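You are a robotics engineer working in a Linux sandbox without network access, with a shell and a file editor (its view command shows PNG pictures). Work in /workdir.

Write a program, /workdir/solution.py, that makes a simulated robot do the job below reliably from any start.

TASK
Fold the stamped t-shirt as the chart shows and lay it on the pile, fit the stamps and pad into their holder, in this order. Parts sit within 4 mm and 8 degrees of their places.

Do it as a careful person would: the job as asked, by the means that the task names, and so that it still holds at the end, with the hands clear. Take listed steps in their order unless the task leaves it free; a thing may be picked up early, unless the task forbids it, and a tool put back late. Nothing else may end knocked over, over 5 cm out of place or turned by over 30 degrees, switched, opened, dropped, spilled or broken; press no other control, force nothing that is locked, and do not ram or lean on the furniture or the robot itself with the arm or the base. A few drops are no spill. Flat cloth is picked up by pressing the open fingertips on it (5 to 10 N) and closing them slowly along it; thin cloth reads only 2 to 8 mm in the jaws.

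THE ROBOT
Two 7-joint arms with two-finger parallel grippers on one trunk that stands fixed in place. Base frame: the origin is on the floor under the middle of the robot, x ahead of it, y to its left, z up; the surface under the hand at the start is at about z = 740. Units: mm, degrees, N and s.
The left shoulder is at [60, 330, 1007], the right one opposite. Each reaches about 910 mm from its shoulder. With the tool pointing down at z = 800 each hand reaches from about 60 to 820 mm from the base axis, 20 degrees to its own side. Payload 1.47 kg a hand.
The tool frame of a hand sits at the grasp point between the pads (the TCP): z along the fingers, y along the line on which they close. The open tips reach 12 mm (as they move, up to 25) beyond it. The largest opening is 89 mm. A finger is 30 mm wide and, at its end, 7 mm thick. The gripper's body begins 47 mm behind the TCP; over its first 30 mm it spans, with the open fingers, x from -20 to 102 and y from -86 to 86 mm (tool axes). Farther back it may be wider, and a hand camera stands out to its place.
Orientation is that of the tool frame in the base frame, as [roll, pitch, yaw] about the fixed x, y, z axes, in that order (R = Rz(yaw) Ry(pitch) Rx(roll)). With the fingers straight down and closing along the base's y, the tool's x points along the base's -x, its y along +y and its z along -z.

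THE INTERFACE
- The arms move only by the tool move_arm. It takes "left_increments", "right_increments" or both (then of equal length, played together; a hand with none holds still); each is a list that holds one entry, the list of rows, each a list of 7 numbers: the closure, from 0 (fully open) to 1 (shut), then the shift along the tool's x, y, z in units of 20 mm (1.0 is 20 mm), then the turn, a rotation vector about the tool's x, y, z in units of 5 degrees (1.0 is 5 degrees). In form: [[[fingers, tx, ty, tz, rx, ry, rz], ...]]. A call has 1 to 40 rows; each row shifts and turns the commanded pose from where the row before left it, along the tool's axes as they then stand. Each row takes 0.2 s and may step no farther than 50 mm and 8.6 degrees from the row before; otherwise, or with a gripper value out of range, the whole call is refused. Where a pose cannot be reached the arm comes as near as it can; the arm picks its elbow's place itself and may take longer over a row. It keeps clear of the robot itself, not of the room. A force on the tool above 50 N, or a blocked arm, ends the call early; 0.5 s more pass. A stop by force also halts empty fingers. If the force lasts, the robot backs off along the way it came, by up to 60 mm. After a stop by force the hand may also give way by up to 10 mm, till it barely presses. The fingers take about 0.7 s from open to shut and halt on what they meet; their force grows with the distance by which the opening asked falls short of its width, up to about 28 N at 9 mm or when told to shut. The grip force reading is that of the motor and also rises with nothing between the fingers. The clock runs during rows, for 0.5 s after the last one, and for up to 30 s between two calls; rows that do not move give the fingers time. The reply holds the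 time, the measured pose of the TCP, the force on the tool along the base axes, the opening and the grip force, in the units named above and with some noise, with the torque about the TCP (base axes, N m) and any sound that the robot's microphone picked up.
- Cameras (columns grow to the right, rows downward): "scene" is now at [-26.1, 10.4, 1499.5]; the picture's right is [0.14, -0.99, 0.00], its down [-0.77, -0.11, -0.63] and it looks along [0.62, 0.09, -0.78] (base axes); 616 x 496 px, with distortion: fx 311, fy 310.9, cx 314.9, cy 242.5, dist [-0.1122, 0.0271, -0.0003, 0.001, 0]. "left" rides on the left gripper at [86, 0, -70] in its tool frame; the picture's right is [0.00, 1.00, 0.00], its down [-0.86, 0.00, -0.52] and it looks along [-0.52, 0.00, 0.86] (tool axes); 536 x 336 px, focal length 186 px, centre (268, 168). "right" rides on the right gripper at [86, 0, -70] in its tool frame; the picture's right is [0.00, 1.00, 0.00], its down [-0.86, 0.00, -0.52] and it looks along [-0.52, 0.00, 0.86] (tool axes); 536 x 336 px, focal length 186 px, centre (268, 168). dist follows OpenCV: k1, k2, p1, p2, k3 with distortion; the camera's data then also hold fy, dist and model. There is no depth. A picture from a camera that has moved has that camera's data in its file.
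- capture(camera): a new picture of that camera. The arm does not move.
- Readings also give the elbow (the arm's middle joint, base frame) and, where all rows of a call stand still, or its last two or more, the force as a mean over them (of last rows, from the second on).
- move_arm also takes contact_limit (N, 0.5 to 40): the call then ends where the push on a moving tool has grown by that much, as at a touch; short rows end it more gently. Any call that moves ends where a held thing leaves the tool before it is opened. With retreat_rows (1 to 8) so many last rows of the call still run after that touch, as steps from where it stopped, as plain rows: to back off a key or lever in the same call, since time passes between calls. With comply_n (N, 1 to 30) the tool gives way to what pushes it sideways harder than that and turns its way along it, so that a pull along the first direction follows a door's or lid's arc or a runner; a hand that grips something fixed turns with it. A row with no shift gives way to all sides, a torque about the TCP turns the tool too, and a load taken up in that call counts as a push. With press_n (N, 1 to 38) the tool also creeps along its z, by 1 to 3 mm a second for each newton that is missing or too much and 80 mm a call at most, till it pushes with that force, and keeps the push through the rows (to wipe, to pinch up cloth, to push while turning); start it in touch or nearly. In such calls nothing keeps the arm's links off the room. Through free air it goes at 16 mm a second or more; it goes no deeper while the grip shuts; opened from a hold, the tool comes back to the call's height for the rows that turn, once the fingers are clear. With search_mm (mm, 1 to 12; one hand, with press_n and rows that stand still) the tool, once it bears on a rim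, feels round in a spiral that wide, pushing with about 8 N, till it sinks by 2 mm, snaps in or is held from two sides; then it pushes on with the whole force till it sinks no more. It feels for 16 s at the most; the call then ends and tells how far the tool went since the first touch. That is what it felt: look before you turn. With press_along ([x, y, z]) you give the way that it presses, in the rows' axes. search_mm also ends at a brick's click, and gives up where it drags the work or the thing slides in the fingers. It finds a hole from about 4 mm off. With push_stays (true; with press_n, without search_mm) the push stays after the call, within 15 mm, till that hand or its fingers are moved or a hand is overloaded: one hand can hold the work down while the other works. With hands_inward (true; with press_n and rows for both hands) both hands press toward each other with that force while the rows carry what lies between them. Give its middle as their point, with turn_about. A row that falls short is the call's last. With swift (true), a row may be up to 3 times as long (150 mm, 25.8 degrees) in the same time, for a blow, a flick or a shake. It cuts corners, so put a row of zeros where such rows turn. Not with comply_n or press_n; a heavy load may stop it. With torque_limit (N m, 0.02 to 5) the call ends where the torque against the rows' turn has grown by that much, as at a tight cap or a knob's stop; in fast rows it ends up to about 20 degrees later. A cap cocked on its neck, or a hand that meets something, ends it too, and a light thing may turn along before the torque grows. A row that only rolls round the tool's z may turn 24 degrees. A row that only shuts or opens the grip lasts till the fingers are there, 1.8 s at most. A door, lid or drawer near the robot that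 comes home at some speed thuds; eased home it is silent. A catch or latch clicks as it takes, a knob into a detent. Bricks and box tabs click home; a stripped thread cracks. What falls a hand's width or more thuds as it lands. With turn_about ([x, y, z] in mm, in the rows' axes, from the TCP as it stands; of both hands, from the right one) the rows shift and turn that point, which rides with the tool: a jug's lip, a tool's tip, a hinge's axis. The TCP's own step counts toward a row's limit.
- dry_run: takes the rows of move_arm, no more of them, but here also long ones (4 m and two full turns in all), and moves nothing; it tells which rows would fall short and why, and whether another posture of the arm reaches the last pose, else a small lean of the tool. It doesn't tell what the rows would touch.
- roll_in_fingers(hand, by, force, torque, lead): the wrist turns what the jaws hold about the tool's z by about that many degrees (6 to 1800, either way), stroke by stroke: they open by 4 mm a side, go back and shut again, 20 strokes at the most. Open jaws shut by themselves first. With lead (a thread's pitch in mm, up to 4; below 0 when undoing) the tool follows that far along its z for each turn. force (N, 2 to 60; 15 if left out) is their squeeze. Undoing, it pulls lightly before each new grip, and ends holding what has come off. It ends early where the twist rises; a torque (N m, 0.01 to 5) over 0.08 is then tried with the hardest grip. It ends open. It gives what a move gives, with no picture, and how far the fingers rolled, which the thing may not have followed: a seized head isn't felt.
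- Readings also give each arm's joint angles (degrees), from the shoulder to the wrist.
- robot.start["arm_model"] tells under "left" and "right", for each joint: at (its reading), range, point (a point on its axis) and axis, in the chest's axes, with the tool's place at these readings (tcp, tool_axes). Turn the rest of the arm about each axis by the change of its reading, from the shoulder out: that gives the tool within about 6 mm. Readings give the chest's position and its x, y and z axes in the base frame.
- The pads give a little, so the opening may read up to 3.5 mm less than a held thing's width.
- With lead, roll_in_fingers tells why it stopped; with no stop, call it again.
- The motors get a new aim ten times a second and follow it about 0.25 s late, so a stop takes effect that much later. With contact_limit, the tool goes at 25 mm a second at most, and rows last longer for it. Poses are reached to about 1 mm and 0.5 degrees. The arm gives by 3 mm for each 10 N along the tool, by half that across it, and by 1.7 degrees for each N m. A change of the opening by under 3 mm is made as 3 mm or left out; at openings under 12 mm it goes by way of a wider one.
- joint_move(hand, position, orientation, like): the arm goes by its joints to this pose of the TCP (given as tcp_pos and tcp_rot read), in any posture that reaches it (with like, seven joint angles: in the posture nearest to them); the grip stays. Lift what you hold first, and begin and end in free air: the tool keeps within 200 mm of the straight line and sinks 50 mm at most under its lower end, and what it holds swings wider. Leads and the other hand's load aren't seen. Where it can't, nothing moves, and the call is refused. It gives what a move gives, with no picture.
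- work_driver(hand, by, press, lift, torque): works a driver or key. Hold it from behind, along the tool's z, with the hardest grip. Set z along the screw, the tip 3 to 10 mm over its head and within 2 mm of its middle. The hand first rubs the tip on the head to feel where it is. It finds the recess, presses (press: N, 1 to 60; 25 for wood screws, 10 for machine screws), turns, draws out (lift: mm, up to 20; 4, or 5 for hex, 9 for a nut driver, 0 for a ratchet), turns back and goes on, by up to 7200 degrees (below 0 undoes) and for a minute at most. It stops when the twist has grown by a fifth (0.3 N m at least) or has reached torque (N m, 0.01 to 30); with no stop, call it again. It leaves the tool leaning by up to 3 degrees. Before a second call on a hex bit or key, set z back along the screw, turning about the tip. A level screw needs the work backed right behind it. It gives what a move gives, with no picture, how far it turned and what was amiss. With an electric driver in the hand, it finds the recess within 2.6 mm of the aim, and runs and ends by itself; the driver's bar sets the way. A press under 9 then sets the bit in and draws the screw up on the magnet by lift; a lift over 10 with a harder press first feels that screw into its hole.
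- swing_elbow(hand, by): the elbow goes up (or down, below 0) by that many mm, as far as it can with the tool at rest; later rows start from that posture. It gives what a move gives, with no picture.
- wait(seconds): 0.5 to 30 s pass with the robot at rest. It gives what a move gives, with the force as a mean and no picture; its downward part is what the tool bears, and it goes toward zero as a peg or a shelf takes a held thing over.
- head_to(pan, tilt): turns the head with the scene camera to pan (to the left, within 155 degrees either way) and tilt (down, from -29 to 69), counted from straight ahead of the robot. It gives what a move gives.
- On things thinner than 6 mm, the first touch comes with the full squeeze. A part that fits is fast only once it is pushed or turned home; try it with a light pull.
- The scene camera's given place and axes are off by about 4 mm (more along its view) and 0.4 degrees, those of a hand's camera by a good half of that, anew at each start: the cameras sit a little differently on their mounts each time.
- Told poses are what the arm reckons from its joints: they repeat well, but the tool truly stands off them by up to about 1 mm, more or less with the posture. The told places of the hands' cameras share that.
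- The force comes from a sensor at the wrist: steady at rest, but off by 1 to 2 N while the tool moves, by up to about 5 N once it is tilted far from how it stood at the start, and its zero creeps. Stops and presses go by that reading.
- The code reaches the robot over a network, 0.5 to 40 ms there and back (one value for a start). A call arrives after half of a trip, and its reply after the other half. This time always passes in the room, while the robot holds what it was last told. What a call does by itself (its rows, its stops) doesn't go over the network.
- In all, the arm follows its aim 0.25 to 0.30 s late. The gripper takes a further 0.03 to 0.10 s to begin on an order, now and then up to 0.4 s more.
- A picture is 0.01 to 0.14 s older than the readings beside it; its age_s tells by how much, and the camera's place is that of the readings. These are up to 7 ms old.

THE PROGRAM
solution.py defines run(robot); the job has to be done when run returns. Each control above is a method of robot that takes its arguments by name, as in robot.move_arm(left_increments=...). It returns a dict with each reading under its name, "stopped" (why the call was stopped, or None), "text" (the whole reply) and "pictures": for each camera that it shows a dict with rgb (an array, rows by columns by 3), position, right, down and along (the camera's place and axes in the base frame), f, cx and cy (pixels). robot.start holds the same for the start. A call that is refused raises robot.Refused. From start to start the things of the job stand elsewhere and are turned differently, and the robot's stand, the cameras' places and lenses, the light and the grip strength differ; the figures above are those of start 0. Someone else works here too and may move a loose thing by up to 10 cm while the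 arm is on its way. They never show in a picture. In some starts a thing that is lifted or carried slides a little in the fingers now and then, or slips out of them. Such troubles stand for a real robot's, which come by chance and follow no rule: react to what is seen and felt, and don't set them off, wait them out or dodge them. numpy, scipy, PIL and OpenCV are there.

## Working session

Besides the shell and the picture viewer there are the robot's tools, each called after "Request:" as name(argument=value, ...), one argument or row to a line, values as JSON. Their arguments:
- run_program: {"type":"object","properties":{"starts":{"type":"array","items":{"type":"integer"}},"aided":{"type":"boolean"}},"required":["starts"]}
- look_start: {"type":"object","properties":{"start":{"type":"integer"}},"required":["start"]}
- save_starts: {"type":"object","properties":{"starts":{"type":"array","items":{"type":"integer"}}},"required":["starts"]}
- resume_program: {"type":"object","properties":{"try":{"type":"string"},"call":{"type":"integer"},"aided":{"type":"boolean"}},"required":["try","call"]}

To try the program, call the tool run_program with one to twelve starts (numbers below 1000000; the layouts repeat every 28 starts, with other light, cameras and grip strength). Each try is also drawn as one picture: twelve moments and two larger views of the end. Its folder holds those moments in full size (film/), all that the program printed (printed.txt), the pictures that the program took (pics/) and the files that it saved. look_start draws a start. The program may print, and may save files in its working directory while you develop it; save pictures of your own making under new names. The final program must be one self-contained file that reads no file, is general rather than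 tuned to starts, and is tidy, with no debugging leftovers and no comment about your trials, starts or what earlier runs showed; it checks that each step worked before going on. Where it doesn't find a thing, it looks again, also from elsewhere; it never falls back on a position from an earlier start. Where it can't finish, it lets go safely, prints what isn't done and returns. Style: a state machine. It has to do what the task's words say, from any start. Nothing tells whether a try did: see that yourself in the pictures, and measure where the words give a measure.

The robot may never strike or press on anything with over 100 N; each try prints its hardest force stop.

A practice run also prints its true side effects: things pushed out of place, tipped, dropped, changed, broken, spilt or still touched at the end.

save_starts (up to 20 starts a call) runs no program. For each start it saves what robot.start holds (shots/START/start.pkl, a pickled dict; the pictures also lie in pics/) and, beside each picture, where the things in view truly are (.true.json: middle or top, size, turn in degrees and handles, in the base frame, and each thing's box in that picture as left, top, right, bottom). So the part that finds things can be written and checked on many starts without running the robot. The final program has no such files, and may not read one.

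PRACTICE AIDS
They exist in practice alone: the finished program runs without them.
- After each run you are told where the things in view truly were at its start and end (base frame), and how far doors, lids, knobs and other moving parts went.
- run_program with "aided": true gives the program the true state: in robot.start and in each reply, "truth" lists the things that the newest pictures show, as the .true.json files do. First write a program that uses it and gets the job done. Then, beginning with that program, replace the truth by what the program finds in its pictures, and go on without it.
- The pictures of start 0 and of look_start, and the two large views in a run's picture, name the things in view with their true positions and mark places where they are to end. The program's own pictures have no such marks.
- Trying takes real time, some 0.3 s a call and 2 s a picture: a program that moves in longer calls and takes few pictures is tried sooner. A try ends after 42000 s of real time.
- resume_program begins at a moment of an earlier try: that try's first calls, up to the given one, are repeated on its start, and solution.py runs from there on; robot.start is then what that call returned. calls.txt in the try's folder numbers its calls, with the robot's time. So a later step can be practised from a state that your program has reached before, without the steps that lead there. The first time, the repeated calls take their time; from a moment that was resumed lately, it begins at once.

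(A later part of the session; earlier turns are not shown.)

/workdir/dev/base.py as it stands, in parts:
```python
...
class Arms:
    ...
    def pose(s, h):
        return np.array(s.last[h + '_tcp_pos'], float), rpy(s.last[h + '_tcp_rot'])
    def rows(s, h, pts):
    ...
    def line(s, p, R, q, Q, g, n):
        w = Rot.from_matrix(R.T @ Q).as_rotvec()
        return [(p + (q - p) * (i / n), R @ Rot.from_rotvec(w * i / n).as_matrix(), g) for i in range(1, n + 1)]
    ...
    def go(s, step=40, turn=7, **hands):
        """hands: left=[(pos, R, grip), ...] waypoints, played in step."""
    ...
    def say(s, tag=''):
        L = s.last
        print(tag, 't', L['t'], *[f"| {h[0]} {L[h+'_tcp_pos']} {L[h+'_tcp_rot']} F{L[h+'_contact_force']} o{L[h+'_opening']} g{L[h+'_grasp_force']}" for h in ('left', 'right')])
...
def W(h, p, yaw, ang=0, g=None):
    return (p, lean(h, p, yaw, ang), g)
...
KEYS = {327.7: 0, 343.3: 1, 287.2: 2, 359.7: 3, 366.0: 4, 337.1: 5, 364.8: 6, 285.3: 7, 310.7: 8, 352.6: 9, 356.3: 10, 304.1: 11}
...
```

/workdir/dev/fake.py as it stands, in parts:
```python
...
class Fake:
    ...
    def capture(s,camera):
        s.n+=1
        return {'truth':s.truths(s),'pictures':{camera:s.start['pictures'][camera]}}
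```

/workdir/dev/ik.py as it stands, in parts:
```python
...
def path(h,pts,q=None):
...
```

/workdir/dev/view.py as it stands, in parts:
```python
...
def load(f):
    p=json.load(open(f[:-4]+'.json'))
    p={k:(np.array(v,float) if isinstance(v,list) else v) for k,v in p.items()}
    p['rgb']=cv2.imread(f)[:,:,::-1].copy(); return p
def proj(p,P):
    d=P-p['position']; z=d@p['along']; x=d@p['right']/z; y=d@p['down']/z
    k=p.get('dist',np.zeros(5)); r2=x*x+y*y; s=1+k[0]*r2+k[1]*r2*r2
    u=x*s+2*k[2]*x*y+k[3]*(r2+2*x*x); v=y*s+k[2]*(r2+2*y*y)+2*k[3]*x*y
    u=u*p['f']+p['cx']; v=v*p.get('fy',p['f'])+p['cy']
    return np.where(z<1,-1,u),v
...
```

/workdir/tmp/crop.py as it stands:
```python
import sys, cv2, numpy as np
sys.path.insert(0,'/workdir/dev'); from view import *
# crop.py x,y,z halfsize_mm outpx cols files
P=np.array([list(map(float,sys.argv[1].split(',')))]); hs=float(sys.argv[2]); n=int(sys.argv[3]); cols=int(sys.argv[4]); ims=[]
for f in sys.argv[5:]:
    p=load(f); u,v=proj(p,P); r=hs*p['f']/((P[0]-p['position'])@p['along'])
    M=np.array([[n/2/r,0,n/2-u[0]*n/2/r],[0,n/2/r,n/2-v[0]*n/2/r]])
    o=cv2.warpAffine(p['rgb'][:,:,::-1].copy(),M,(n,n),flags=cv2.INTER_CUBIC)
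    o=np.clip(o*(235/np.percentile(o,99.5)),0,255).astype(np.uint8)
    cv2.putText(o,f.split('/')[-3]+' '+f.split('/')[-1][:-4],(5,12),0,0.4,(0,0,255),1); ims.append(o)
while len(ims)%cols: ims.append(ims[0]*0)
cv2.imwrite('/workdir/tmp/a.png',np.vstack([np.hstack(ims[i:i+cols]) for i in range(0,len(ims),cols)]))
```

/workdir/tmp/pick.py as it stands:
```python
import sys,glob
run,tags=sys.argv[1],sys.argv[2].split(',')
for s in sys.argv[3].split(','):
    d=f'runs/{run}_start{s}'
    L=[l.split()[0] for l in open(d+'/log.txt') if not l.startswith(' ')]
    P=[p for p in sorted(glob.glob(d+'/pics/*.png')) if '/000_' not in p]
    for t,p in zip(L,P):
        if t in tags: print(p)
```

View /workdir/tmp/c.png

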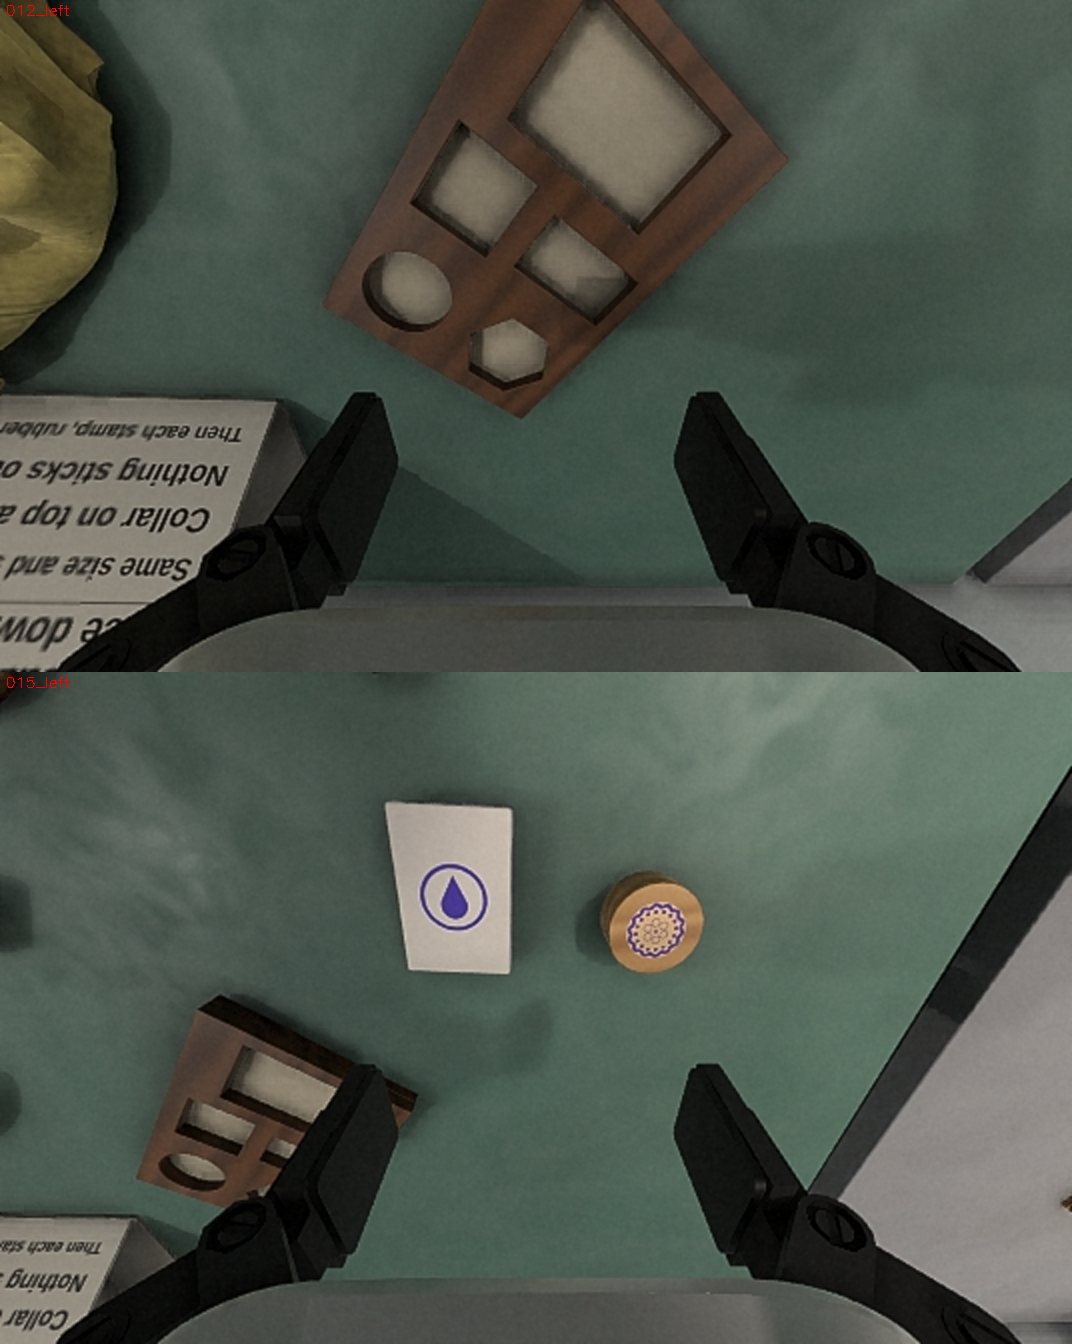

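```bash
cd /workdir && cat > tmp/h.py <<'EOF'
import sys; sys.path.insert(0,'dev')
from view import *
p=load('runs/004_start1/pics/012_left.png'); a=np.radians(142); c=np.array([605,97.])
res=0.2
A,B=np.meshgrid(np.arange(-110,110,res),np.arange(80,-80,-res))
P=np.stack([c[0]+A*np.cos(a)-B*np.sin(a),c[1]+A*np.sin(a)+B*np.cos(a),A*0+757],-1)
u,v=proj(p,P); o=cv2.remap(p['rgb'][:,:,::-1].copy(),u.astype('f'),v.astype('f'),cv2.INTER_CUBIC)
o=np.clip(o*1.7,0,255).astype(np.uint8)
for x in range(-100,101,10):
    for y in range(-70,71,10): cv2.circle(o,(int((x+110)/res),int((80-y)/res)),2 if x and y else 3,(0,255,255),-1)
cv2.imwrite('tmp/a.png',o)
EOF
python tmp/h.py
python - <<'EOF'
import json,glob
for s in range(28):
    T=[]
    for f in glob.glob(f'/workdir/shots/{s}/pics/*.true.json'): T+=json.load(open(f))['things']
    d={}
    for t in T:
        if t['name']=='folded t-shirt': d[t['centre'][2]]=(t['centre'][:2],t['yaw'],t['size'])
    h=[ (t['size']) for t in T if t['name']=='stamp holder'][:1]
    print(s,d,h)
EOF
cat > dev/e6.py <<'EOF'
def pile(A, tag):
    r = A.r.capture(camera='right'); r2 = A.r.capture(camera='scene')
    print(tag, [(t['name'][:6], t['centre'], t['yaw'], t['tilt']) for t in r['truth'] + r2['truth'] if 'folded' in t['name']])
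def run(robot):
    A = Arms(robot); G = dict(step=48, turn=8.3); V = KEYS[robot.start['pictures']['scene']['f']]
    f = [3, 8, 15][V]
    A.go(right=[W('right', [500, -563, 1000], -61, 0, 0.0), W('right', [527, -563, 900], -61, 0)], **G); pile(A, 'a')
    A.go(right=W('right', [527, -563, 802], -61), **G); A.say()
    A.go(right=W('right', [527, -563, 780], -61), contact_limit=3); A.say()
    z = A.pose('right')[0][2]
    A.go(right=[W('right', [527, -563, z], -61)] * 3 + [W('right', [420, -663, z], -61), W('right', [420, -563, z], -100)], step=15, turn=4, press_n=f); A.say()
    A.go(right=W('right', [400, -563, 950], -90), **G); pile(A, 'b')
EOF
cat dev/base.py dev/e6.py > solution.py
```

```text
0 {} [[180.0, 124.0, 17.0]]
1 {771.0: ([483.0, -477.0], -75.0, [189.0, 229.0, 21.0]), 750.0: ([493.0, -465.0], -77.0, [189.0, 229.0, 21.0])} [[180.0, 124.0, 17.0]]
2 {} [[180.0, 124.0, 17.0]]
3 {} [[180.0, 124.0, 17.0]]
4 {} [[180.0, 124.0, 17.0]]
5 {} [[180.0, 124.0, 17.0]]
6 {} [[180.0, 124.0, 17.0]]
7 {} [[180.0, 124.0, 17.0]]
8 {} [[180.0, 124.0, 17.0]]
9 {} [[180.0, 124.0, 17.0]]
10 {} [[180.0, 124.0, 17.0]]
11 {} [[180.0, 124.0, 17.0]]
12 {} [[180.0, 124.0, 17.0]]
13 {771.0: ([610.0, -657.0], -75.0, [189.0, 229.0, 21.0]), 750.0: ([620.0, -644.0], -78.0, [189.0, 229.0, 21.0])} [[180.0, 124.0, 17.0]]
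14 {771.0: ([482.0, -619.0], -82.0, [189.0, 229.0, 21.0]), 750.0: ([494.0, -609.0], -85.0, [189.0, 229.0, 21.0])} [[180.0, 124.0, 17.0]]
15 {} [[180.0, 124.0, 17.0]]
16 {} [[180.0, 124.0, 17.0]]
17 {} [[180.0, 124.0, 17.0]]
18 {} [[180.0, 124.0, 17.0]]
19 {} [[180.0, 124.0, 17.0]]
20 {771.0: ([380.0, -403.0], -63.0, [189.0, 229.0, 21.0]), 750.0: ([387.0, -398.0], -66.0, [189.0, 229.0, 21.0])} [[180.0, 124.0, 17.0]]
21 {} [[180.0, 124.0, 17.0]]
22 {771.0: ([502.0, -542.0], -80.0, [189.0, 229.0, 21.0]), 750.0: ([513.0, -531.0], -83.0, [189.0, 229.0, 21.0])} [[180.0, 124.0, 17.0]]
23 {} [[180.0, 124.0, 17.0]]
24 {} [[180.0, 124.0, 17.0]]
25 {771.0: ([540.0, -644.0], -89.0, [189.0, 229.0, 21.0]), 750.0: ([550.0, -640.0], -91.0, [189.0, 229.0, 21.0])} [[180.0, 124.0, 17.0]]
26 {} [[180.0, 124.0, 17.0]]
27 {} [[180.0, 124.0, 17.0]]
```

View /workdir/tmp/a.png

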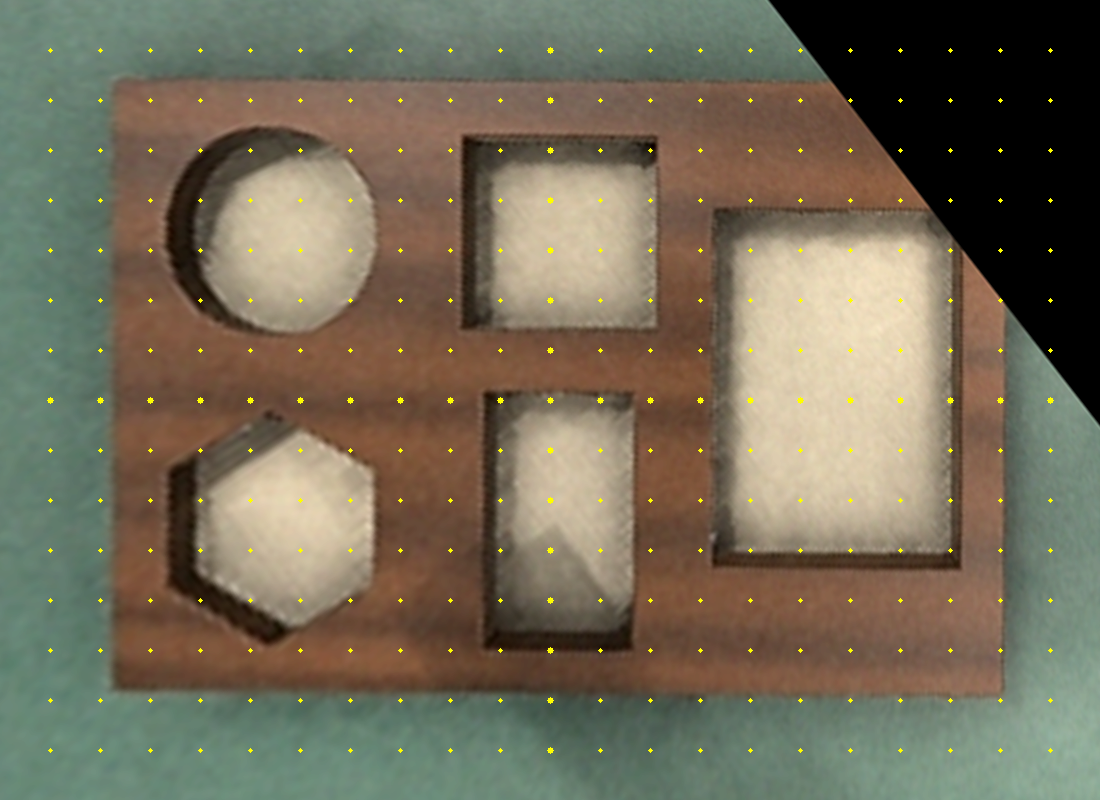

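Request:
run_program(
  starts=[18,46,74],
  aided=true,
)

```text
start 18: the program ran to its end; ended at 14 s after 9 calls; force stops 0; side effects: shirt pile was pushed out of place; picture: runs/010_start18/film.png
truly, at the start (base frame, mm): stamped t-shirt middle [615.0, -123.0, 766.0], its own corners (two of the hem, then the upper outer ends) [[629.0, -135.0, 741.0], [616.0, -70.0, 741.0], [607.0, -29.0, 745.0], [653.0, -214.0, 741.0]], the middle of its top edge [652.0, -14.0, 741.0], 24% lying open; stamp holder middle [682.0, 264.0, 748.0], turned -105.0 degrees; round fabric stamp middle [364.0, 393.0, 754.0], turned -43.0 degrees; square fabric stamp middle [495.0, 125.0, 754.0], turned 86.0 degrees; hexagon fabric stamp middle [408.0, 104.0, 754.0], turned -127.0 degrees; oblong fabric stamp middle [434.0, 208.0, 754.0], turned 48.0 degrees; fabric ink pad middle [411.0, 295.0, 751.0], turned 36.0 degrees; folding chart middle [864.0, -94.0, 873.0], turned -84.0 degrees
truly, at the end (base frame, mm): stamped t-shirt middle [615.0, -123.0, 766.0], its own corners (two of the hem, then the upper outer ends) [[629.0, -135.0, 741.0], [616.0, -70.0, 741.0], [607.0, -29.0, 745.0], [653.0, -214.0, 741.0]], the middle of its top edge [652.0, -14.0, 741.0], 24% lying open; stamp holder middle [682.0, 264.0, 748.0], turned -105.0 degrees; round fabric stamp middle [364.0, 393.0, 754.0], turned -43.0 degrees; square fabric stamp middle [495.0, 125.0, 754.0], turned 86.0 degrees; hexagon fabric stamp middle [408.0, 104.0, 754.0], turned -127.0 degrees; oblong fabric stamp middle [434.0, 208.0, 754.0], turned 48.0 degrees; fabric ink pad middle [411.0, 295.0, 751.0], turned 36.0 degrees; folded t-shirt middle [448.0, -561.0, 771.0], turned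 -117.0 degrees; folded t-shirt middle [457.0, -557.0, 750.0], turned -120.0 degrees
a [('folded', [527.0, -563.0, 771.0], -61.0, 0), ('folded', [533.0, -559.0, 750.0], -64.0, 0), ('folded', [527.0, -563.0, 771.0], -61.0, 0), ('folded', [533.0, -559.0, 750.0], -64.0, 0)]
 t 5.3 | l [391.2, 246.6, 1088.0] [179.8, -0.1, -180.0] F[-0.2, 0.3, 0.1] o88.9 g0.1 | r [526.7, -563.0, 801.4] [179.8, 0.0, 119.0] F[0.1, 0.0, 0.6] o88.9 g0.0
stopped: stopped in row 1 (right hand): the force on the tool changed by as much as was asked; the commanded pose now lies on the row's line, as far along as the tool got
 t 6.5 | l [391.2, 246.5, 1088.1] [179.8, -0.1, -180.0] F[-0.4, 0.3, 0.2] o88.9 g0.0 | r [526.9, -563.4, 793.5] [179.8, 0.0, 119.0] F[-0.1, -0.2, 0.4] o88.9 g0.1
 t 11.7 | l [391.3, 246.5, 1088.1] [179.8, -0.1, -180.0] F[-0.2, 0.2, 0.2] o88.9 g0.0 | r [420.5, -563.8, 790.6] [179.9, 0.1, 80.1] F[1.1, -1.8, 2.4] o88.9 g0.2
b [('folded', [448.0, -561.0, 771.0], -117.0, 0), ('folded', [457.0, -557.0, 750.0], -120.0, 0), ('folded', [448.0, -561.0, 771.0], -117.0, 0), ('folded', [457.0, -557.0, 750.0], -120.0, 0)]

start 46: the program ran to its end; ended at 13 s after 9 calls; force stops 0; side effects: shirt pile was pushed out of place; picture: runs/010_start46/film.png
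truly, at the start (base frame, mm): stamped t-shirt middle [615.0, -124.0, 766.0], its own corners (two of the hem, then the upper outer ends) [[629.0, -136.0, 741.0], [616.0, -70.0, 741.0], [607.0, -29.0, 745.0], [653.0, -215.0, 741.0]], the middle of its top edge [652.0, -15.0, 741.0], 24% lying open; stamp holder middle [682.0, 264.0, 748.0], turned -105.0 degrees; round fabric stamp middle [365.0, 393.0, 754.0], turned -43.0 degrees; square fabric stamp middle [495.0, 125.0, 754.0], turned 86.0 degrees; hexagon fabric stamp middle [408.0, 104.0, 754.0], turned -127.0 degrees; oblong fabric stamp middle [434.0, 208.0, 754.0], turned 48.0 degrees; fabric ink pad middle [411.0, 295.0, 751.0], turned 36.0 degrees
truly, at the end (base frame, mm): stamped t-shirt middle [615.0, -124.0, 766.0], its own corners (two of the hem, then the upper outer ends) [[629.0, -136.0, 741.0], [616.0, -70.0, 741.0], [607.0, -29.0, 745.0], [653.0, -215.0, 741.0]], the middle of its top edge [652.0, -15.0, 741.0], 24% lying open; stamp holder middle [682.0, 264.0, 748.0], turned -105.0 degrees; round fabric stamp middle [365.0, 393.0, 754.0], turned -43.0 degrees; square fabric stamp middle [495.0, 125.0, 754.0], turned 86.0 degrees; hexagon fabric stamp middle [408.0, 104.0, 754.0], turned -127.0 degrees; oblong fabric stamp middle [434.0, 208.0, 754.0], turned 48.0 degrees; fabric ink pad middle [411.0, 295.0, 751.0], turned 36.0 degrees; folded t-shirt middle [429.0, -566.0, 771.0], turned -100.0 degrees; folded t-shirt middle [440.0, -568.0, 750.0], turned -103.0 degrees
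a [('folded', [526.0, -563.0, 771.0], -61.0, 0), ('folded', [533.0, -559.0, 750.0], -64.0, 0), ('folded', [526.0, -563.0, 771.0], -61.0, 0), ('folded', [533.0, -559.0, 750.0], -64.0, 0)]
 t 5.5 | l [555.4, 369.8, 1006.8] [180.0, 0.0, -179.9] F[-0.2, -0.3, -0.1] o88.8 g0.1 | r [526.8, -563.8, 801.6] [-179.9, -0.1, 119.0] F[-0.1, 0.1, -0.2] o88.8 g0.1
stopped: stopped in row 1 (right hand): the force on the tool changed by as much as was asked; the commanded pose now lies on the row's line, as far along as the tool got
 t 6.7 | l [555.4, 369.8, 1006.8] [180.0, 0.0, -179.9] F[-0.1, -0.2, -0.1] o88.8 g0.1 | r [527.4, -563.2, 794.0] [-180.0, -0.1, 119.0] F[0.0, -0.1, 0.0] o88.8 g0.0
 t 11.9 | l [555.4, 369.8, 1006.9] [180.0, 0.0, -179.9] F[-0.1, -0.2, -0.2] o88.8 g0.1 | r [420.8, -566.8, 787.8] [179.3, 0.3, 79.9] F[0.4, -4.5, 6.9] o89.5 g1.6
b [('folded', [429.0, -566.0, 771.0], -100.0, 0), ('folded', [440.0, -568.0, 750.0], -103.0, 0), ('folded', [429.0, -566.0, 771.0], -100.0, 0), ('folded', [440.0, -568.0, 750.0], -103.0, 0)]

start 74: the program ran to its end; ended at 12 s after 9 calls; force stops 0; side effects: shirt pile was pushed out of place; picture: runs/010_start74/film.png
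truly, at the start (base frame, mm): stamped t-shirt middle [615.0, -124.0, 766.0], its own corners (two of the hem, then the upper outer ends) [[629.0, -136.0, 741.0], [616.0, -70.0, 741.0], [607.0, -29.0, 745.0], [653.0, -215.0, 741.0]], the middle of its top edge [652.0, -15.0, 741.0], 24% lying open; stamp holder middle [682.0, 264.0, 748.0], turned -105.0 degrees; round fabric stamp middle [365.0, 393.0, 754.0], turned -43.0 degrees; square fabric stamp middle [495.0, 125.0, 754.0], turned 86.0 degrees; hexagon fabric stamp middle [408.0, 104.0, 754.0], turned -127.0 degrees; oblong fabric stamp middle [434.0, 208.0, 754.0], turned 48.0 degrees; fabric ink pad middle [411.0, 295.0, 751.0], turned 36.0 degrees
truly, at the end (base frame, mm): stamped t-shirt middle [615.0, -124.0, 766.0], its own corners (two of the hem, then the upper outer ends) [[629.0, -136.0, 741.0], [616.0, -70.0, 741.0], [607.0, -29.0, 745.0], [653.0, -215.0, 741.0]], the middle of its top edge [652.0, -15.0, 741.0], 24% lying open; stamp holder middle [682.0, 264.0, 748.0], turned -105.0 degrees; round fabric stamp middle [365.0, 393.0, 754.0], turned -43.0 degrees; square fabric stamp middle [495.0, 125.0, 754.0], turned 86.0 degrees; hexagon fabric stamp middle [408.0, 104.0, 754.0], turned -127.0 degrees; oblong fabric stamp middle [434.0, 208.0, 754.0], turned 48.0 degrees; fabric ink pad middle [411.0, 295.0, 751.0], turned 36.0 degrees; folded t-shirt middle [424.0, -567.0, 771.0], turned -101.0 degrees; folded t-shirt middle [434.0, -569.0, 750.0], turned -103.0 degrees
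a [('folded', [526.0, -563.0, 771.0], -61.0, 0), ('folded', [533.0, -559.0, 750.0], -64.0, 0), ('folded', [526.0, -563.0, 771.0], -61.0, 0), ('folded', [533.0, -559.0, 750.0], -64.0, 0)]
 t 4.3 | l [404.5, 224.4, 1059.3] [-180.0, 0.0, 180.0] F[0.2, -0.1, -0.1] o88.8 g0.1 | r [527.4, -562.2, 802.5] [179.7, -0.1, 119.2] F[-0.2, -0.3, 0.2] o88.8 g0.1
stopped: stopped in row 1 (right hand): the force on the tool changed by as much as was asked; the commanded pose now lies on the row's line, as far along as the tool got
 t 5.6 | l [404.7, 224.3, 1059.4] [-180.0, 0.0, 180.0] F[-0.1, -0.1, -0.1] o88.8 g0.1 | r [527.4, -561.6, 793.4] [179.7, -0.1, 119.3] F[0.3, -0.4, 0.0] o88.8 g0.0
 t 10.8 | l [404.4, 224.4, 1059.4] [-180.0, 0.0, 180.0] F[0.0, 0.0, 0.0] o88.8 g0.1 | r [423.8, -568.1, 786.6] [179.3, 0.1, 79.7] F[-1.0, -5.1, 14.2] o90.0 g2.3
b [('folded', [424.0, -567.0, 771.0], -101.0, 0), ('folded', [434.0, -569.0, 750.0], -103.0, 0), ('folded', [424.0, -567.0, 771.0], -101.0, 0), ('folded', [434.0, -569.0, 750.0], -103.0, 0)]
```

```bash
cd /workdir
S=18,46,74,102,130,158,186,214,242,270,298,326
python dev/view.py 260,800,-450,130 2.2 6 $(python tmp/pick.py 008 laid $S) $(python tmp/pick.py 008 flat $S) && cp tmp/a.png tmp/b.png
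python tmp/crop.py 560,-160,950 330 400 4 $(python tmp/pick.py 008 rope,both,hang 18,102,242,270)
```

```text
(no output)
```

View /workdir/tmp/b.png

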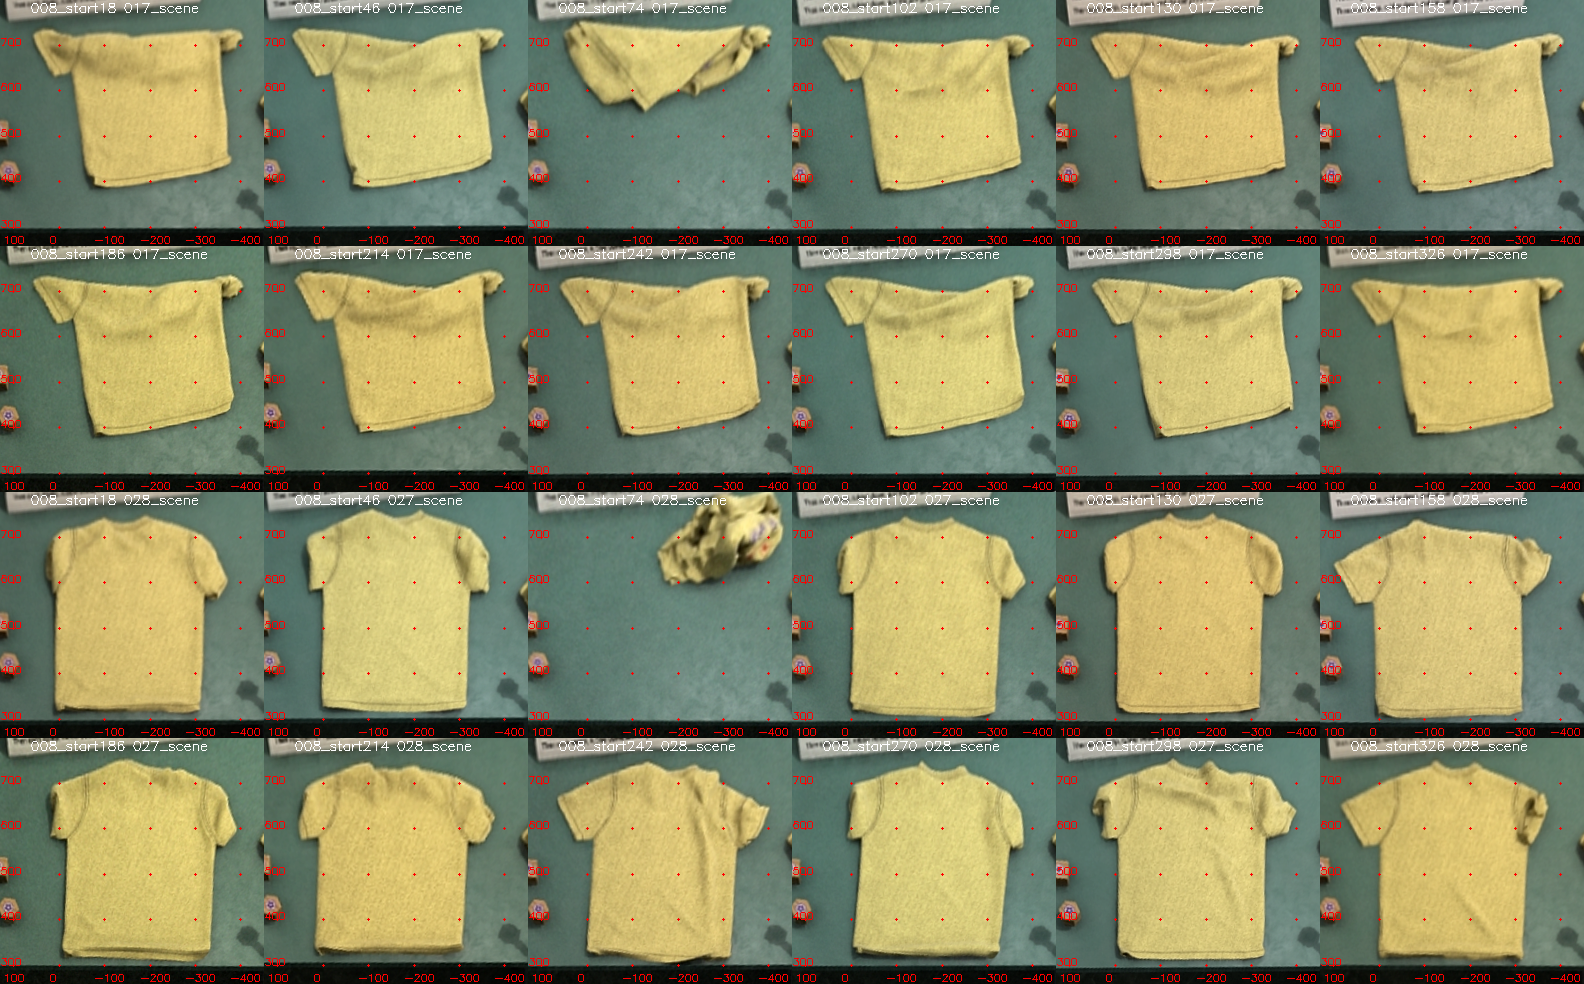

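View /workdir/tmp/a.png

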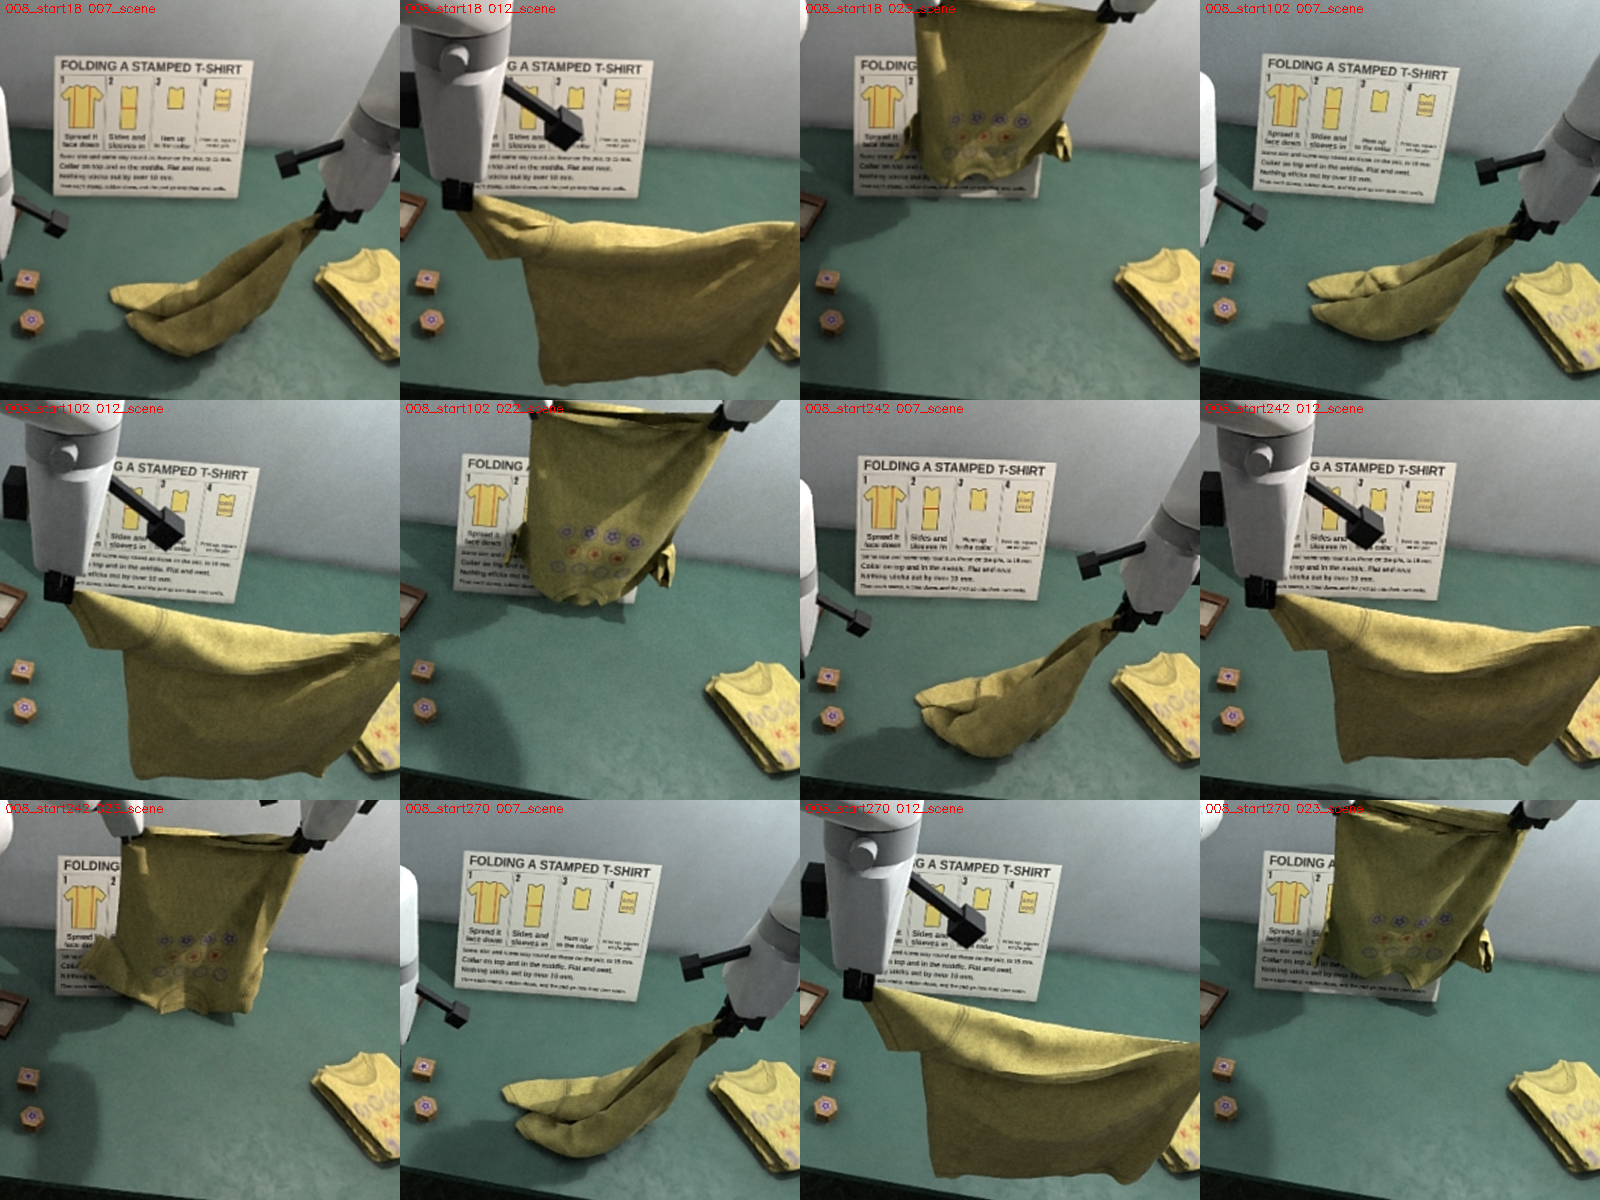

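```bash
cd /workdir && cat dev/ik.py && python - <<'EOF'
import pickle,json,numpy as np
s=pickle.load(open('shots/0/start.pkl','rb'))
for h in ('left','right'): print(h,[ (j['at'],j['range']) for j in s['arm_model'][h]['joints']] if 'joints' in s['arm_model'][h] else s['arm_model'][h])
print([k for k in s])
for n in range(28):
    s=pickle.load(open(f'shots/{n}/start.pkl','rb'))
    T=json.load(open(f'shots/{n}/pics/000_scene.true.json'))['things']
    print(n,*[f"{np.round(s[h+'_tcp_pos']).astype(int).tolist()} {np.round(s[h+'_tcp_rot']).astype(int).tolist()} j7={s[h+'_joint angles'][6]:.0f} j5={s[h+'_joint angles'][4]:.0f}" for h in ('left','right')], s['head pan, tilt'], max(t.get('tilt',0) for t in T))
EOF
grep -n "allow" runs/008_start18/calls.txt | head -3; head -c 1500 runs/008_start18/calls.txt
```

```text
import numpy as np, pickle
from scipy.spatial.transform import Rotation as Rot
M = pickle.load(open('/workdir/shots/0/start.pkl','rb'))['arm_model']
def fk(h,q):
    m=M[h]; R=np.eye(3); t=np.zeros(3); J=[]; 
    for a,p,q0,qi in zip(m['axis'],m['point'],m['at'],q):
        a=np.array(a)/np.linalg.norm(a); p=np.array(p)+[0,0,1007]
        J.append((R@a,R@p+t))
        Ri=Rot.from_rotvec(a*np.radians(qi-q0)).as_matrix()
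        t=R@(p-Ri@p)+t; R=R@Ri
    P=R@(np.array(m['tcp'])+[0,0,1007])+t
    return P,R@np.array(m['tool_axes']).T,J
def ik(h,p,R,q):
    q=np.array(q,float); lo,hi=np.array(M[h]['range']).T
    for i in range(60):
        P,Q,J=fk(h,q)
        e=np.r_[(p-P)/300,Rot.from_matrix(R@Q.T).as_rotvec()]
        if np.linalg.norm(e)<1e-3: break
        A=np.array([np.r_[np.cross(a,P-o)/300,a] for a,o in J]).T
        dq=np.degrees(A.T@np.linalg.solve(A@A.T+1e-3*np.eye(6),e))
        dq*=min(1,8/abs(dq).max())
        q=np.clip(q+dq,lo,hi)
    return q,np.linalg.norm(p-P),np.degrees(np.linalg.norm(e[3:]))
def path(h,pts,q=None):
    q=np.array(M[h]['at']) if q is None else q
    P,Q,_=fk(h,q)
    for p,R in pts:
        p=np.array(p,float); w=Rot.from_matrix(Q.T@R).as_rotvec(); worst=0
        for s in np.linspace(0,1,15)[1:]:
            q,a,b=ik(h,P+(p-P)*s,Q@Rot.from_rotvec(w*s).as_matrix(),q); worst=max(worst,a)
        P,Q=p,R
        J=fk(h,q)[2]
        print(h,p,'err %.1f %.1f worst %.1f'%(a,b,worst),q.round(),'elbow',J[3][1].round(),'wrist',J[5][1].round())
    return q
left {'at': [34.61, -14.93, -23.04, 122.1, -6.06, 71.86, -165.77], 'range': [[-175.0, 175.0], [-116.0, 118.0], [-175.0, 175.0], [-3.0, 181.0], [-175.0, 175.0], [-95.0, 178.0], [-175.0, 175.0]], 'point': [[60.0, 330.0, 0.0], [60.0, 330.0, 0.0], [-2.1, 372.9, 283.1], [47.9, 363.3, 295.6], [388.7, 285.7, 261.7], [388.7, 285.7, 261.7], [462.3, 267.0, 164.6]], 'axis': [[0.0, 0.0, -1.0], [0.568, 0.823, 0.0], [0.2121, -0.1464, -0.9662], [0.2114, 0.9722, -0.1009], [-0.921, 0.2327, 0.3125], [0.2448, 0.9696, -0.0006], [0.0013, 0.0002, 1.0]], 'slides': [False, False, False, False, False, False, False], 'tcp': [462.1, 267.0, 14.8], 'tool_axes': [[-1.0, -0.001, 0.0013], [-0.001, 1.0, -0.0002], [-0.0013, -0.0002, -1.0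]]}
right {'at': [36.37, -10.08, 3.02, 106.0, 0.52, 84.1, -140.69], 'range': [[-175.0, 175.0], [-116.0, 118.0], [-175.0, 175.0], [-3.0, 181.0], [-175.0, 175.0], [-95.0, 178.0], [-175.0, 175.0]], 'point': [[60.0, -330.0, 0.0], [60.0, -330.0, 0.0], [18.7, -360.4, 288.5], [58.6, -327.6, 297.7], [328.0, -106.2, 339.3], [328.0, -106.2, 339.3], [386.8, -58.1, 242.3]], 'axis': [[0.0, 0.0, 1.0], [-0.593, 0.8052, 0.0], [-0.141, -0.1038, 0.9846], [-0.634, 0.7733, -0.0092], [0.7698, 0.6299, -0.1033], [-0.6333, 0.7739, -0.0002], [-0.0003, -0.0004, -1.0]], 'slides': [False, False, False, False, False, False, False], 'tcp': [386.7, -58.2, 92.5], 'tool_axes': [[-1.0, 0.0003, 0.0003], [0.0003, 1.0, -0.0004], [-0.0003, -0.0004, -1.0]]}
['stopped', 'text', 't', 'left_tcp_pos', 'left_tcp_rot', 'left_contact_force', 'left_wrist_torque', 'left_opening', 'left_grasp_force', 'left_joint angles', 'left_elbow', 'right_tcp_pos', 'right_tcp_rot', 'right_contact_force', 'right_wrist_torque', 'right_opening', 'right_grasp_force', 'right_joint angles', 'right_elbow', 'chest position', 'chest axes', 'head pan, tilt', 'pictures', 'arm_model']
0 [462, 267, 1022] [180, 0, -180] j7=-166 j5=-6 [387, -58, 1099] [180, 0, 180] j7=-141 j5=0 [7.8, 51.2] 0
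1 [437, 152, 1069] [-180, 0, 180] j7=-152 j5=-3 [553, -286, 996] [-180, 0, -180] j7=-155 j5=-27 [-2.8, 48.0] 0
2 [430, 171, 1026] [-180, 0, -180] j7=-144 j5=-15 [434, -162, 1015] [180, 0, -180] j7=-140 j5=-18 [2.4, 51.3] 0
3 [488, 219, 998] [-180, 0, -180] j7=-145 j5=-25 [376, -107, 1072] [-180, 0, 180] j7=-142 j5=-4 [1.9, 43.8] 5
4 [390, -39, 1062] [-180, 0, -180] j7=-132 j5=-0 [421, -474, 1093] [-180, 0, -180] j7=143 j5=16 [-24.8, 51.6] 0
5 [402, 231, 1041] [-180, 0, -180] j7=-135 j5=-30 [455, -86, 1051] [-180, 0, -180] j7=-148 j5=0 [8.4, 53.4] 0
6 [358, 158, 1102] [180, 0, -180] j7=-139 j5=-11 [420, -194, 1044] [180, 0, -180] j7=-138 j5=-23 [-2.4, 53.0] 0
7 [390, -40, 1060] [-180, 0, 180] j7=-132 j5=-0 [440, -495, 997] [180, 0, -180] j7=146 j5=12 [-22.0, 50.3] 0
8 [408, 219, 1064] [-180, 0, -180] j7=-156 j5=-6 [371, -126, 1087] [180, 0, -180] j7=-139 j5=-8 [0.6, 59.5] 0
9 [383, 261, 1079] [-180, 0, -180] j7=-134 j5=-32 [377, -104, 1067] [-180, 0, 180] j7=-142 j5=-3 [5.3, 52.5] 0
10 [371, 123, 1088] [-180, 0, 180] j7=-141 j5=-6 [413, -207, 1039] [-180, 0, -180] j7=-138 j5=-24 [-1.7, 54.3] 0
11 [393, 244, 1096] [180, 0, -180] j7=-135 j5=-29 [447, -120, 1048] [-180, 0, -180] j7=-150 j5=-2 [2.1, 51.6] 0
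12 [410, 216, 1024] [180, 0, -180] j7=-136 j5=-28 [385, -74, 1097] [-180, 0, 180] j7=-142 j5=0 [0.6, 55.4] 0
13 [386, 73, 1053] [180, 0, -180] j7=-140 j5=-2 [533, -382, 996] [-180, 0, -180] j7=154 j5=25 [-7.2, 51.8] 0
14 [449, 112, 1018] [-180, 0, 180] j7=-151 j5=-0 [458, -297, 1014] [180, 0, 180] j7=-155 j5=-24 [-14.9, 53.2] 0
15 [429, 172, 1071] [-180, 0, -180] j7=-149 j5=-9 [373, -119, 1088] [180, 0, 180] j7=-141 j5=-6 [2.1, 57.7] 0
16 [474, 269, 1021] [180, 0, -180] j7=-154 j5=-21 [444, -132, 1012] [-180, 0, 180] j7=-149 j5=-4 [3.2, 54.4] 0
17 [409, 216, 1085] [-180, 0, -180] j7=-147 j5=-15 [366, -139, 1080] [180, 0, -180] j7=-139 j5=-9 [-6.9, 54.2] 0
18 [391, 247, 1088] [180, 0, -180] j7=-142 j5=-22 [493, -105, 1051] [180, 0, 180] j7=-152 j5=-0 [6.7, 48.7] 0
19 [469, 229, 1034] [-180, 0, 180] j7=-153 j5=-16 [437, -154, 1052] [-180, 0, 180] j7=-140 j5=-17 [-7.5, 50.8] 0
20 [371, 277, 1082] [-180, 0, -180] j7=-134 j5=-32 [484, -126, 1055] [-180, 0, 180] j7=-154 j5=0 [5.2, 55.7] 0
21 [456, 285, 1027] [-180, 0, 180] j7=-161 j5=-14 [376, -109, 1098] [-180, 0, -180] j7=-140 j5=-6 [13.1, 55.8] 0
22 [365, 143, 1099] [-180, 0, -180] j7=-139 j5=-10 [533, -242, 999] [180, 0, -180] j7=-150 j5=-26 [4.3, 49.1] 0
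23 [396, 239, 1093] [180, 0, -180] j7=-158 j5=-7 [361, -151, 1102] [180, 0, 180] j7=-140 j5=-9 [9.8, 53.4] 0
24 [390, -39, 1075] [-180, 0, -180] j7=-132 j5=-0 [394, -520, 1105] [-180, 0, 180] j7=140 j5=11 [-27.5, 53.8] 0
25 [452, 100, 1047] [180, 0, -180] j7=-150 j5=0 [415, -336, 1015] [180, 0, -180] j7=154 j5=27 [-8.6, 53.3] 0
26 [439, 303, 1009] [-180, 0, -180] j7=161 j5=26 [382, -85, 1092] [180, 0, -180] j7=-141 j5=-2 [0.6, 54.2] 0
27 [385, 70, 1082] [-180, 0, 180] j7=-141 j5=-0 [445, -340, 1050] [180, 0, -180] j7=-159 j5=-24 [-14.5, 49.8] 0
1 3.5 s move_arm
2 11.5 s move_arm
3 15.2 s move_arm
4 18.6 s move_arm
5 18.6 s capture
6 20.7 s move_arm
7 23.9 s move_arm
8 26.6 s move_arm
9 26.6 s capture
10 31.0 s move_arm
11 33.4 s move_arm
12 36.3 s move_arm
13 36.3 s capture
14 39.7 s move_arm
15 42.0 s move_arm
16 42.0 s capture
17 45.5 s move_arm
18 45.6 s capture
19 49.9 s move_arm
20 51.5 s move_arm
21 54.4 s move_arm
22 54.4 s capture
23 58.5 s move_arm
24 60.6 s move_arm
25 62.9 s move_arm
26 63.0 s capture
27 65.9 s move_arm
28 65.9 s capture
29 67.5 s move_arm
30 71.2 s move_arm
31 71.2 s capture
32 75.2 s move_arm
33 77.3 s move_arm
34 79.7 s move_arm
35 79.7 s capture
36 82.6 s move_arm
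37 82.6 s capture
38 84.8 s move_arm
39 88.5 s move_arm
40 88.5 s capture
41 93.9 s move_arm
42 95.2 s move_arm
43 97.6 s move_arm
44 97.6 s capture
45 100.8 s move_arm
46 100.8 s capture
47 102.3 s move_arm
48 107.0 s move_arm
49 107.0 s capture
50 110.8 s move_arm
51 112.5 s move_arm
52 115.0 s move_arm
53 115.1 s capture
54 118.0 s move_arm
55 119.1 s move_arm
56 119.1 s capture
57 124.5 s move_arm
58 124.5 s capture
59 127.9 s move_arm
60 127.9 s capture
61 129.9 s move_arm
62 130.0 s capture
63 132.7 s move_arm
64 132.7 s capture
```

```bash
cd /workdir && cat > tmp/col.py <<'EOF'
import sys,json,glob; sys.path.insert(0,'dev')
from view import *
import matplotlib
EOF
python tmp/col.py; cat > tmp/col.py <<'EOF'
import sys,json,glob; sys.path.insert(0,'dev')
from view import *
np.set_printoptions(precision=2,suppress=True,linewidth=200)
def feat(p):
    L=np.log(cv2.GaussianBlur(p['rgb'].astype('f'),(0,0),0.8)+4); return np.dstack([L[...,0]-L[...,1],L[...,2]-L[...,1],L[...,1]])
def samp(p,F,P):
    u,v=proj(p,np.array(P,float)); ok=(u>2)&(v>2)&(u<F.shape[1]-3)&(v<(F.shape[0]-3 if F.shape[0]>400 else 185))
    return F[v[ok].round().astype(int),u[ok].round().astype(int)]
plot=np.zeros((800,1000,3),np.uint8); rows=[]
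cols=dict(table=(0,255,0),shirt=(0,255,255),holder=(0,0,255),stamp=(0,128,255),pad=(255,255,255),well=(255,0,255))
for d in sorted(glob.glob('shots/*/pics')):
  for cam in ('scene','left','right'):
    p=load(f'{d}/000_{cam}.png'); F=feat(p); T={t['name']:t for t in json.load(open(f'{d}/000_{cam}.true.json'))['things']}
    X,Y=np.meshgrid(np.arange(400,800,10),np.arange(-700,100,10)); S=samp(p,F,np.stack([X,Y,X*0+740],-1).reshape(-1,3))
    if len(S)<100: print(d,cam,len(S)); continue
    g=S[S[:,0]<np.percentile(S[:,0],30)]; ref=np.median(g,0); g=S[np.hypot(*(S[:,:2]-ref[:2]).T)<0.12]; ref=np.median(g,0); rows.append(np.r_[ref,len(g)/len(S)])
    def put(k,A):
        for a in A:
            cv2.circle(plot,(int((a[0]-ref[0]+0.4)*600),int(400-(a[1]-ref[1]+0.2)*500)),1,cols[k],-1)
    put('table',S[S[:,0]<ref[0]+0.2][::40])
    for n,t in T.items():
        c=np.array(t['centre']); a=np.radians(t.get('yaw',0)); R=np.array([[np.cos(a),-np.sin(a),0],[np.sin(a),np.cos(a),0],[0,0,1]])
        if cam=='scene': continue
        if 'stamped' in n: put('shirt',samp(p,F,c+np.random.randn(15,3)*[35,35,0]))
        elif 'holder' in n: put('holder',samp(p,F,c+np.array([[-28,-30,9],[-28,30,9],[-30,0,9],[56,48,9],[56,-48,9]])@R.T)); put('well',samp(p,F,c+np.array([[56,0,-2],[0,31,-2]])@R.T))
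        elif 'pad' in n: put('pad',samp(p,F,c+np.array([[0,26,11],[0,-26,11]])@R.T))
        elif 'fabric' in n and 'oblong' not in n: put('stamp',samp(p,F,c+np.array([[15,0,14],[-15,0,14],[0,15,14],[0,-15,14]])@R.T))
for x in np.arange(-0.4,1.3,0.2): cv2.putText(plot,'%.1f'%x,(int((x+0.4)*600),790),0,0.4,(200,200,200)); cv2.line(plot,(int((x+0.4)*600),0),(int((x+0.4)*600),780),(50,50,50))
for y in np.arange(-0.8,0.7,0.2): cv2.putText(plot,'%.1f'%y,(0,int(400-(y+0.2)*500)),0,0.4,(200,200,200)); cv2.line(plot,(30,int(400-(y+0.2)*500)),(1000,int(400-(y+0.2)*500)),(50,50,50))
cv2.imwrite('tmp/a.png',plot); rows=np.array(rows); print(np.percentile(rows,[0,5,50,95,100],axis=0))
EOF
python tmp/col.py
```

```text
[[-0.36 -0.2   4.29  0.37]
 [-0.28 -0.16  4.42  0.52]
 [-0.22 -0.09  4.61  0.65]
 [-0.17 -0.03  4.85  0.82]
 [-0.15  0.03  5.06  0.85]]Traceback (most recent call last):
  File "/workdir/tmp/col.py", line 3, in <module>
    import matplotlib
ModuleNotFoundError: No module named 'matplotlib'
```

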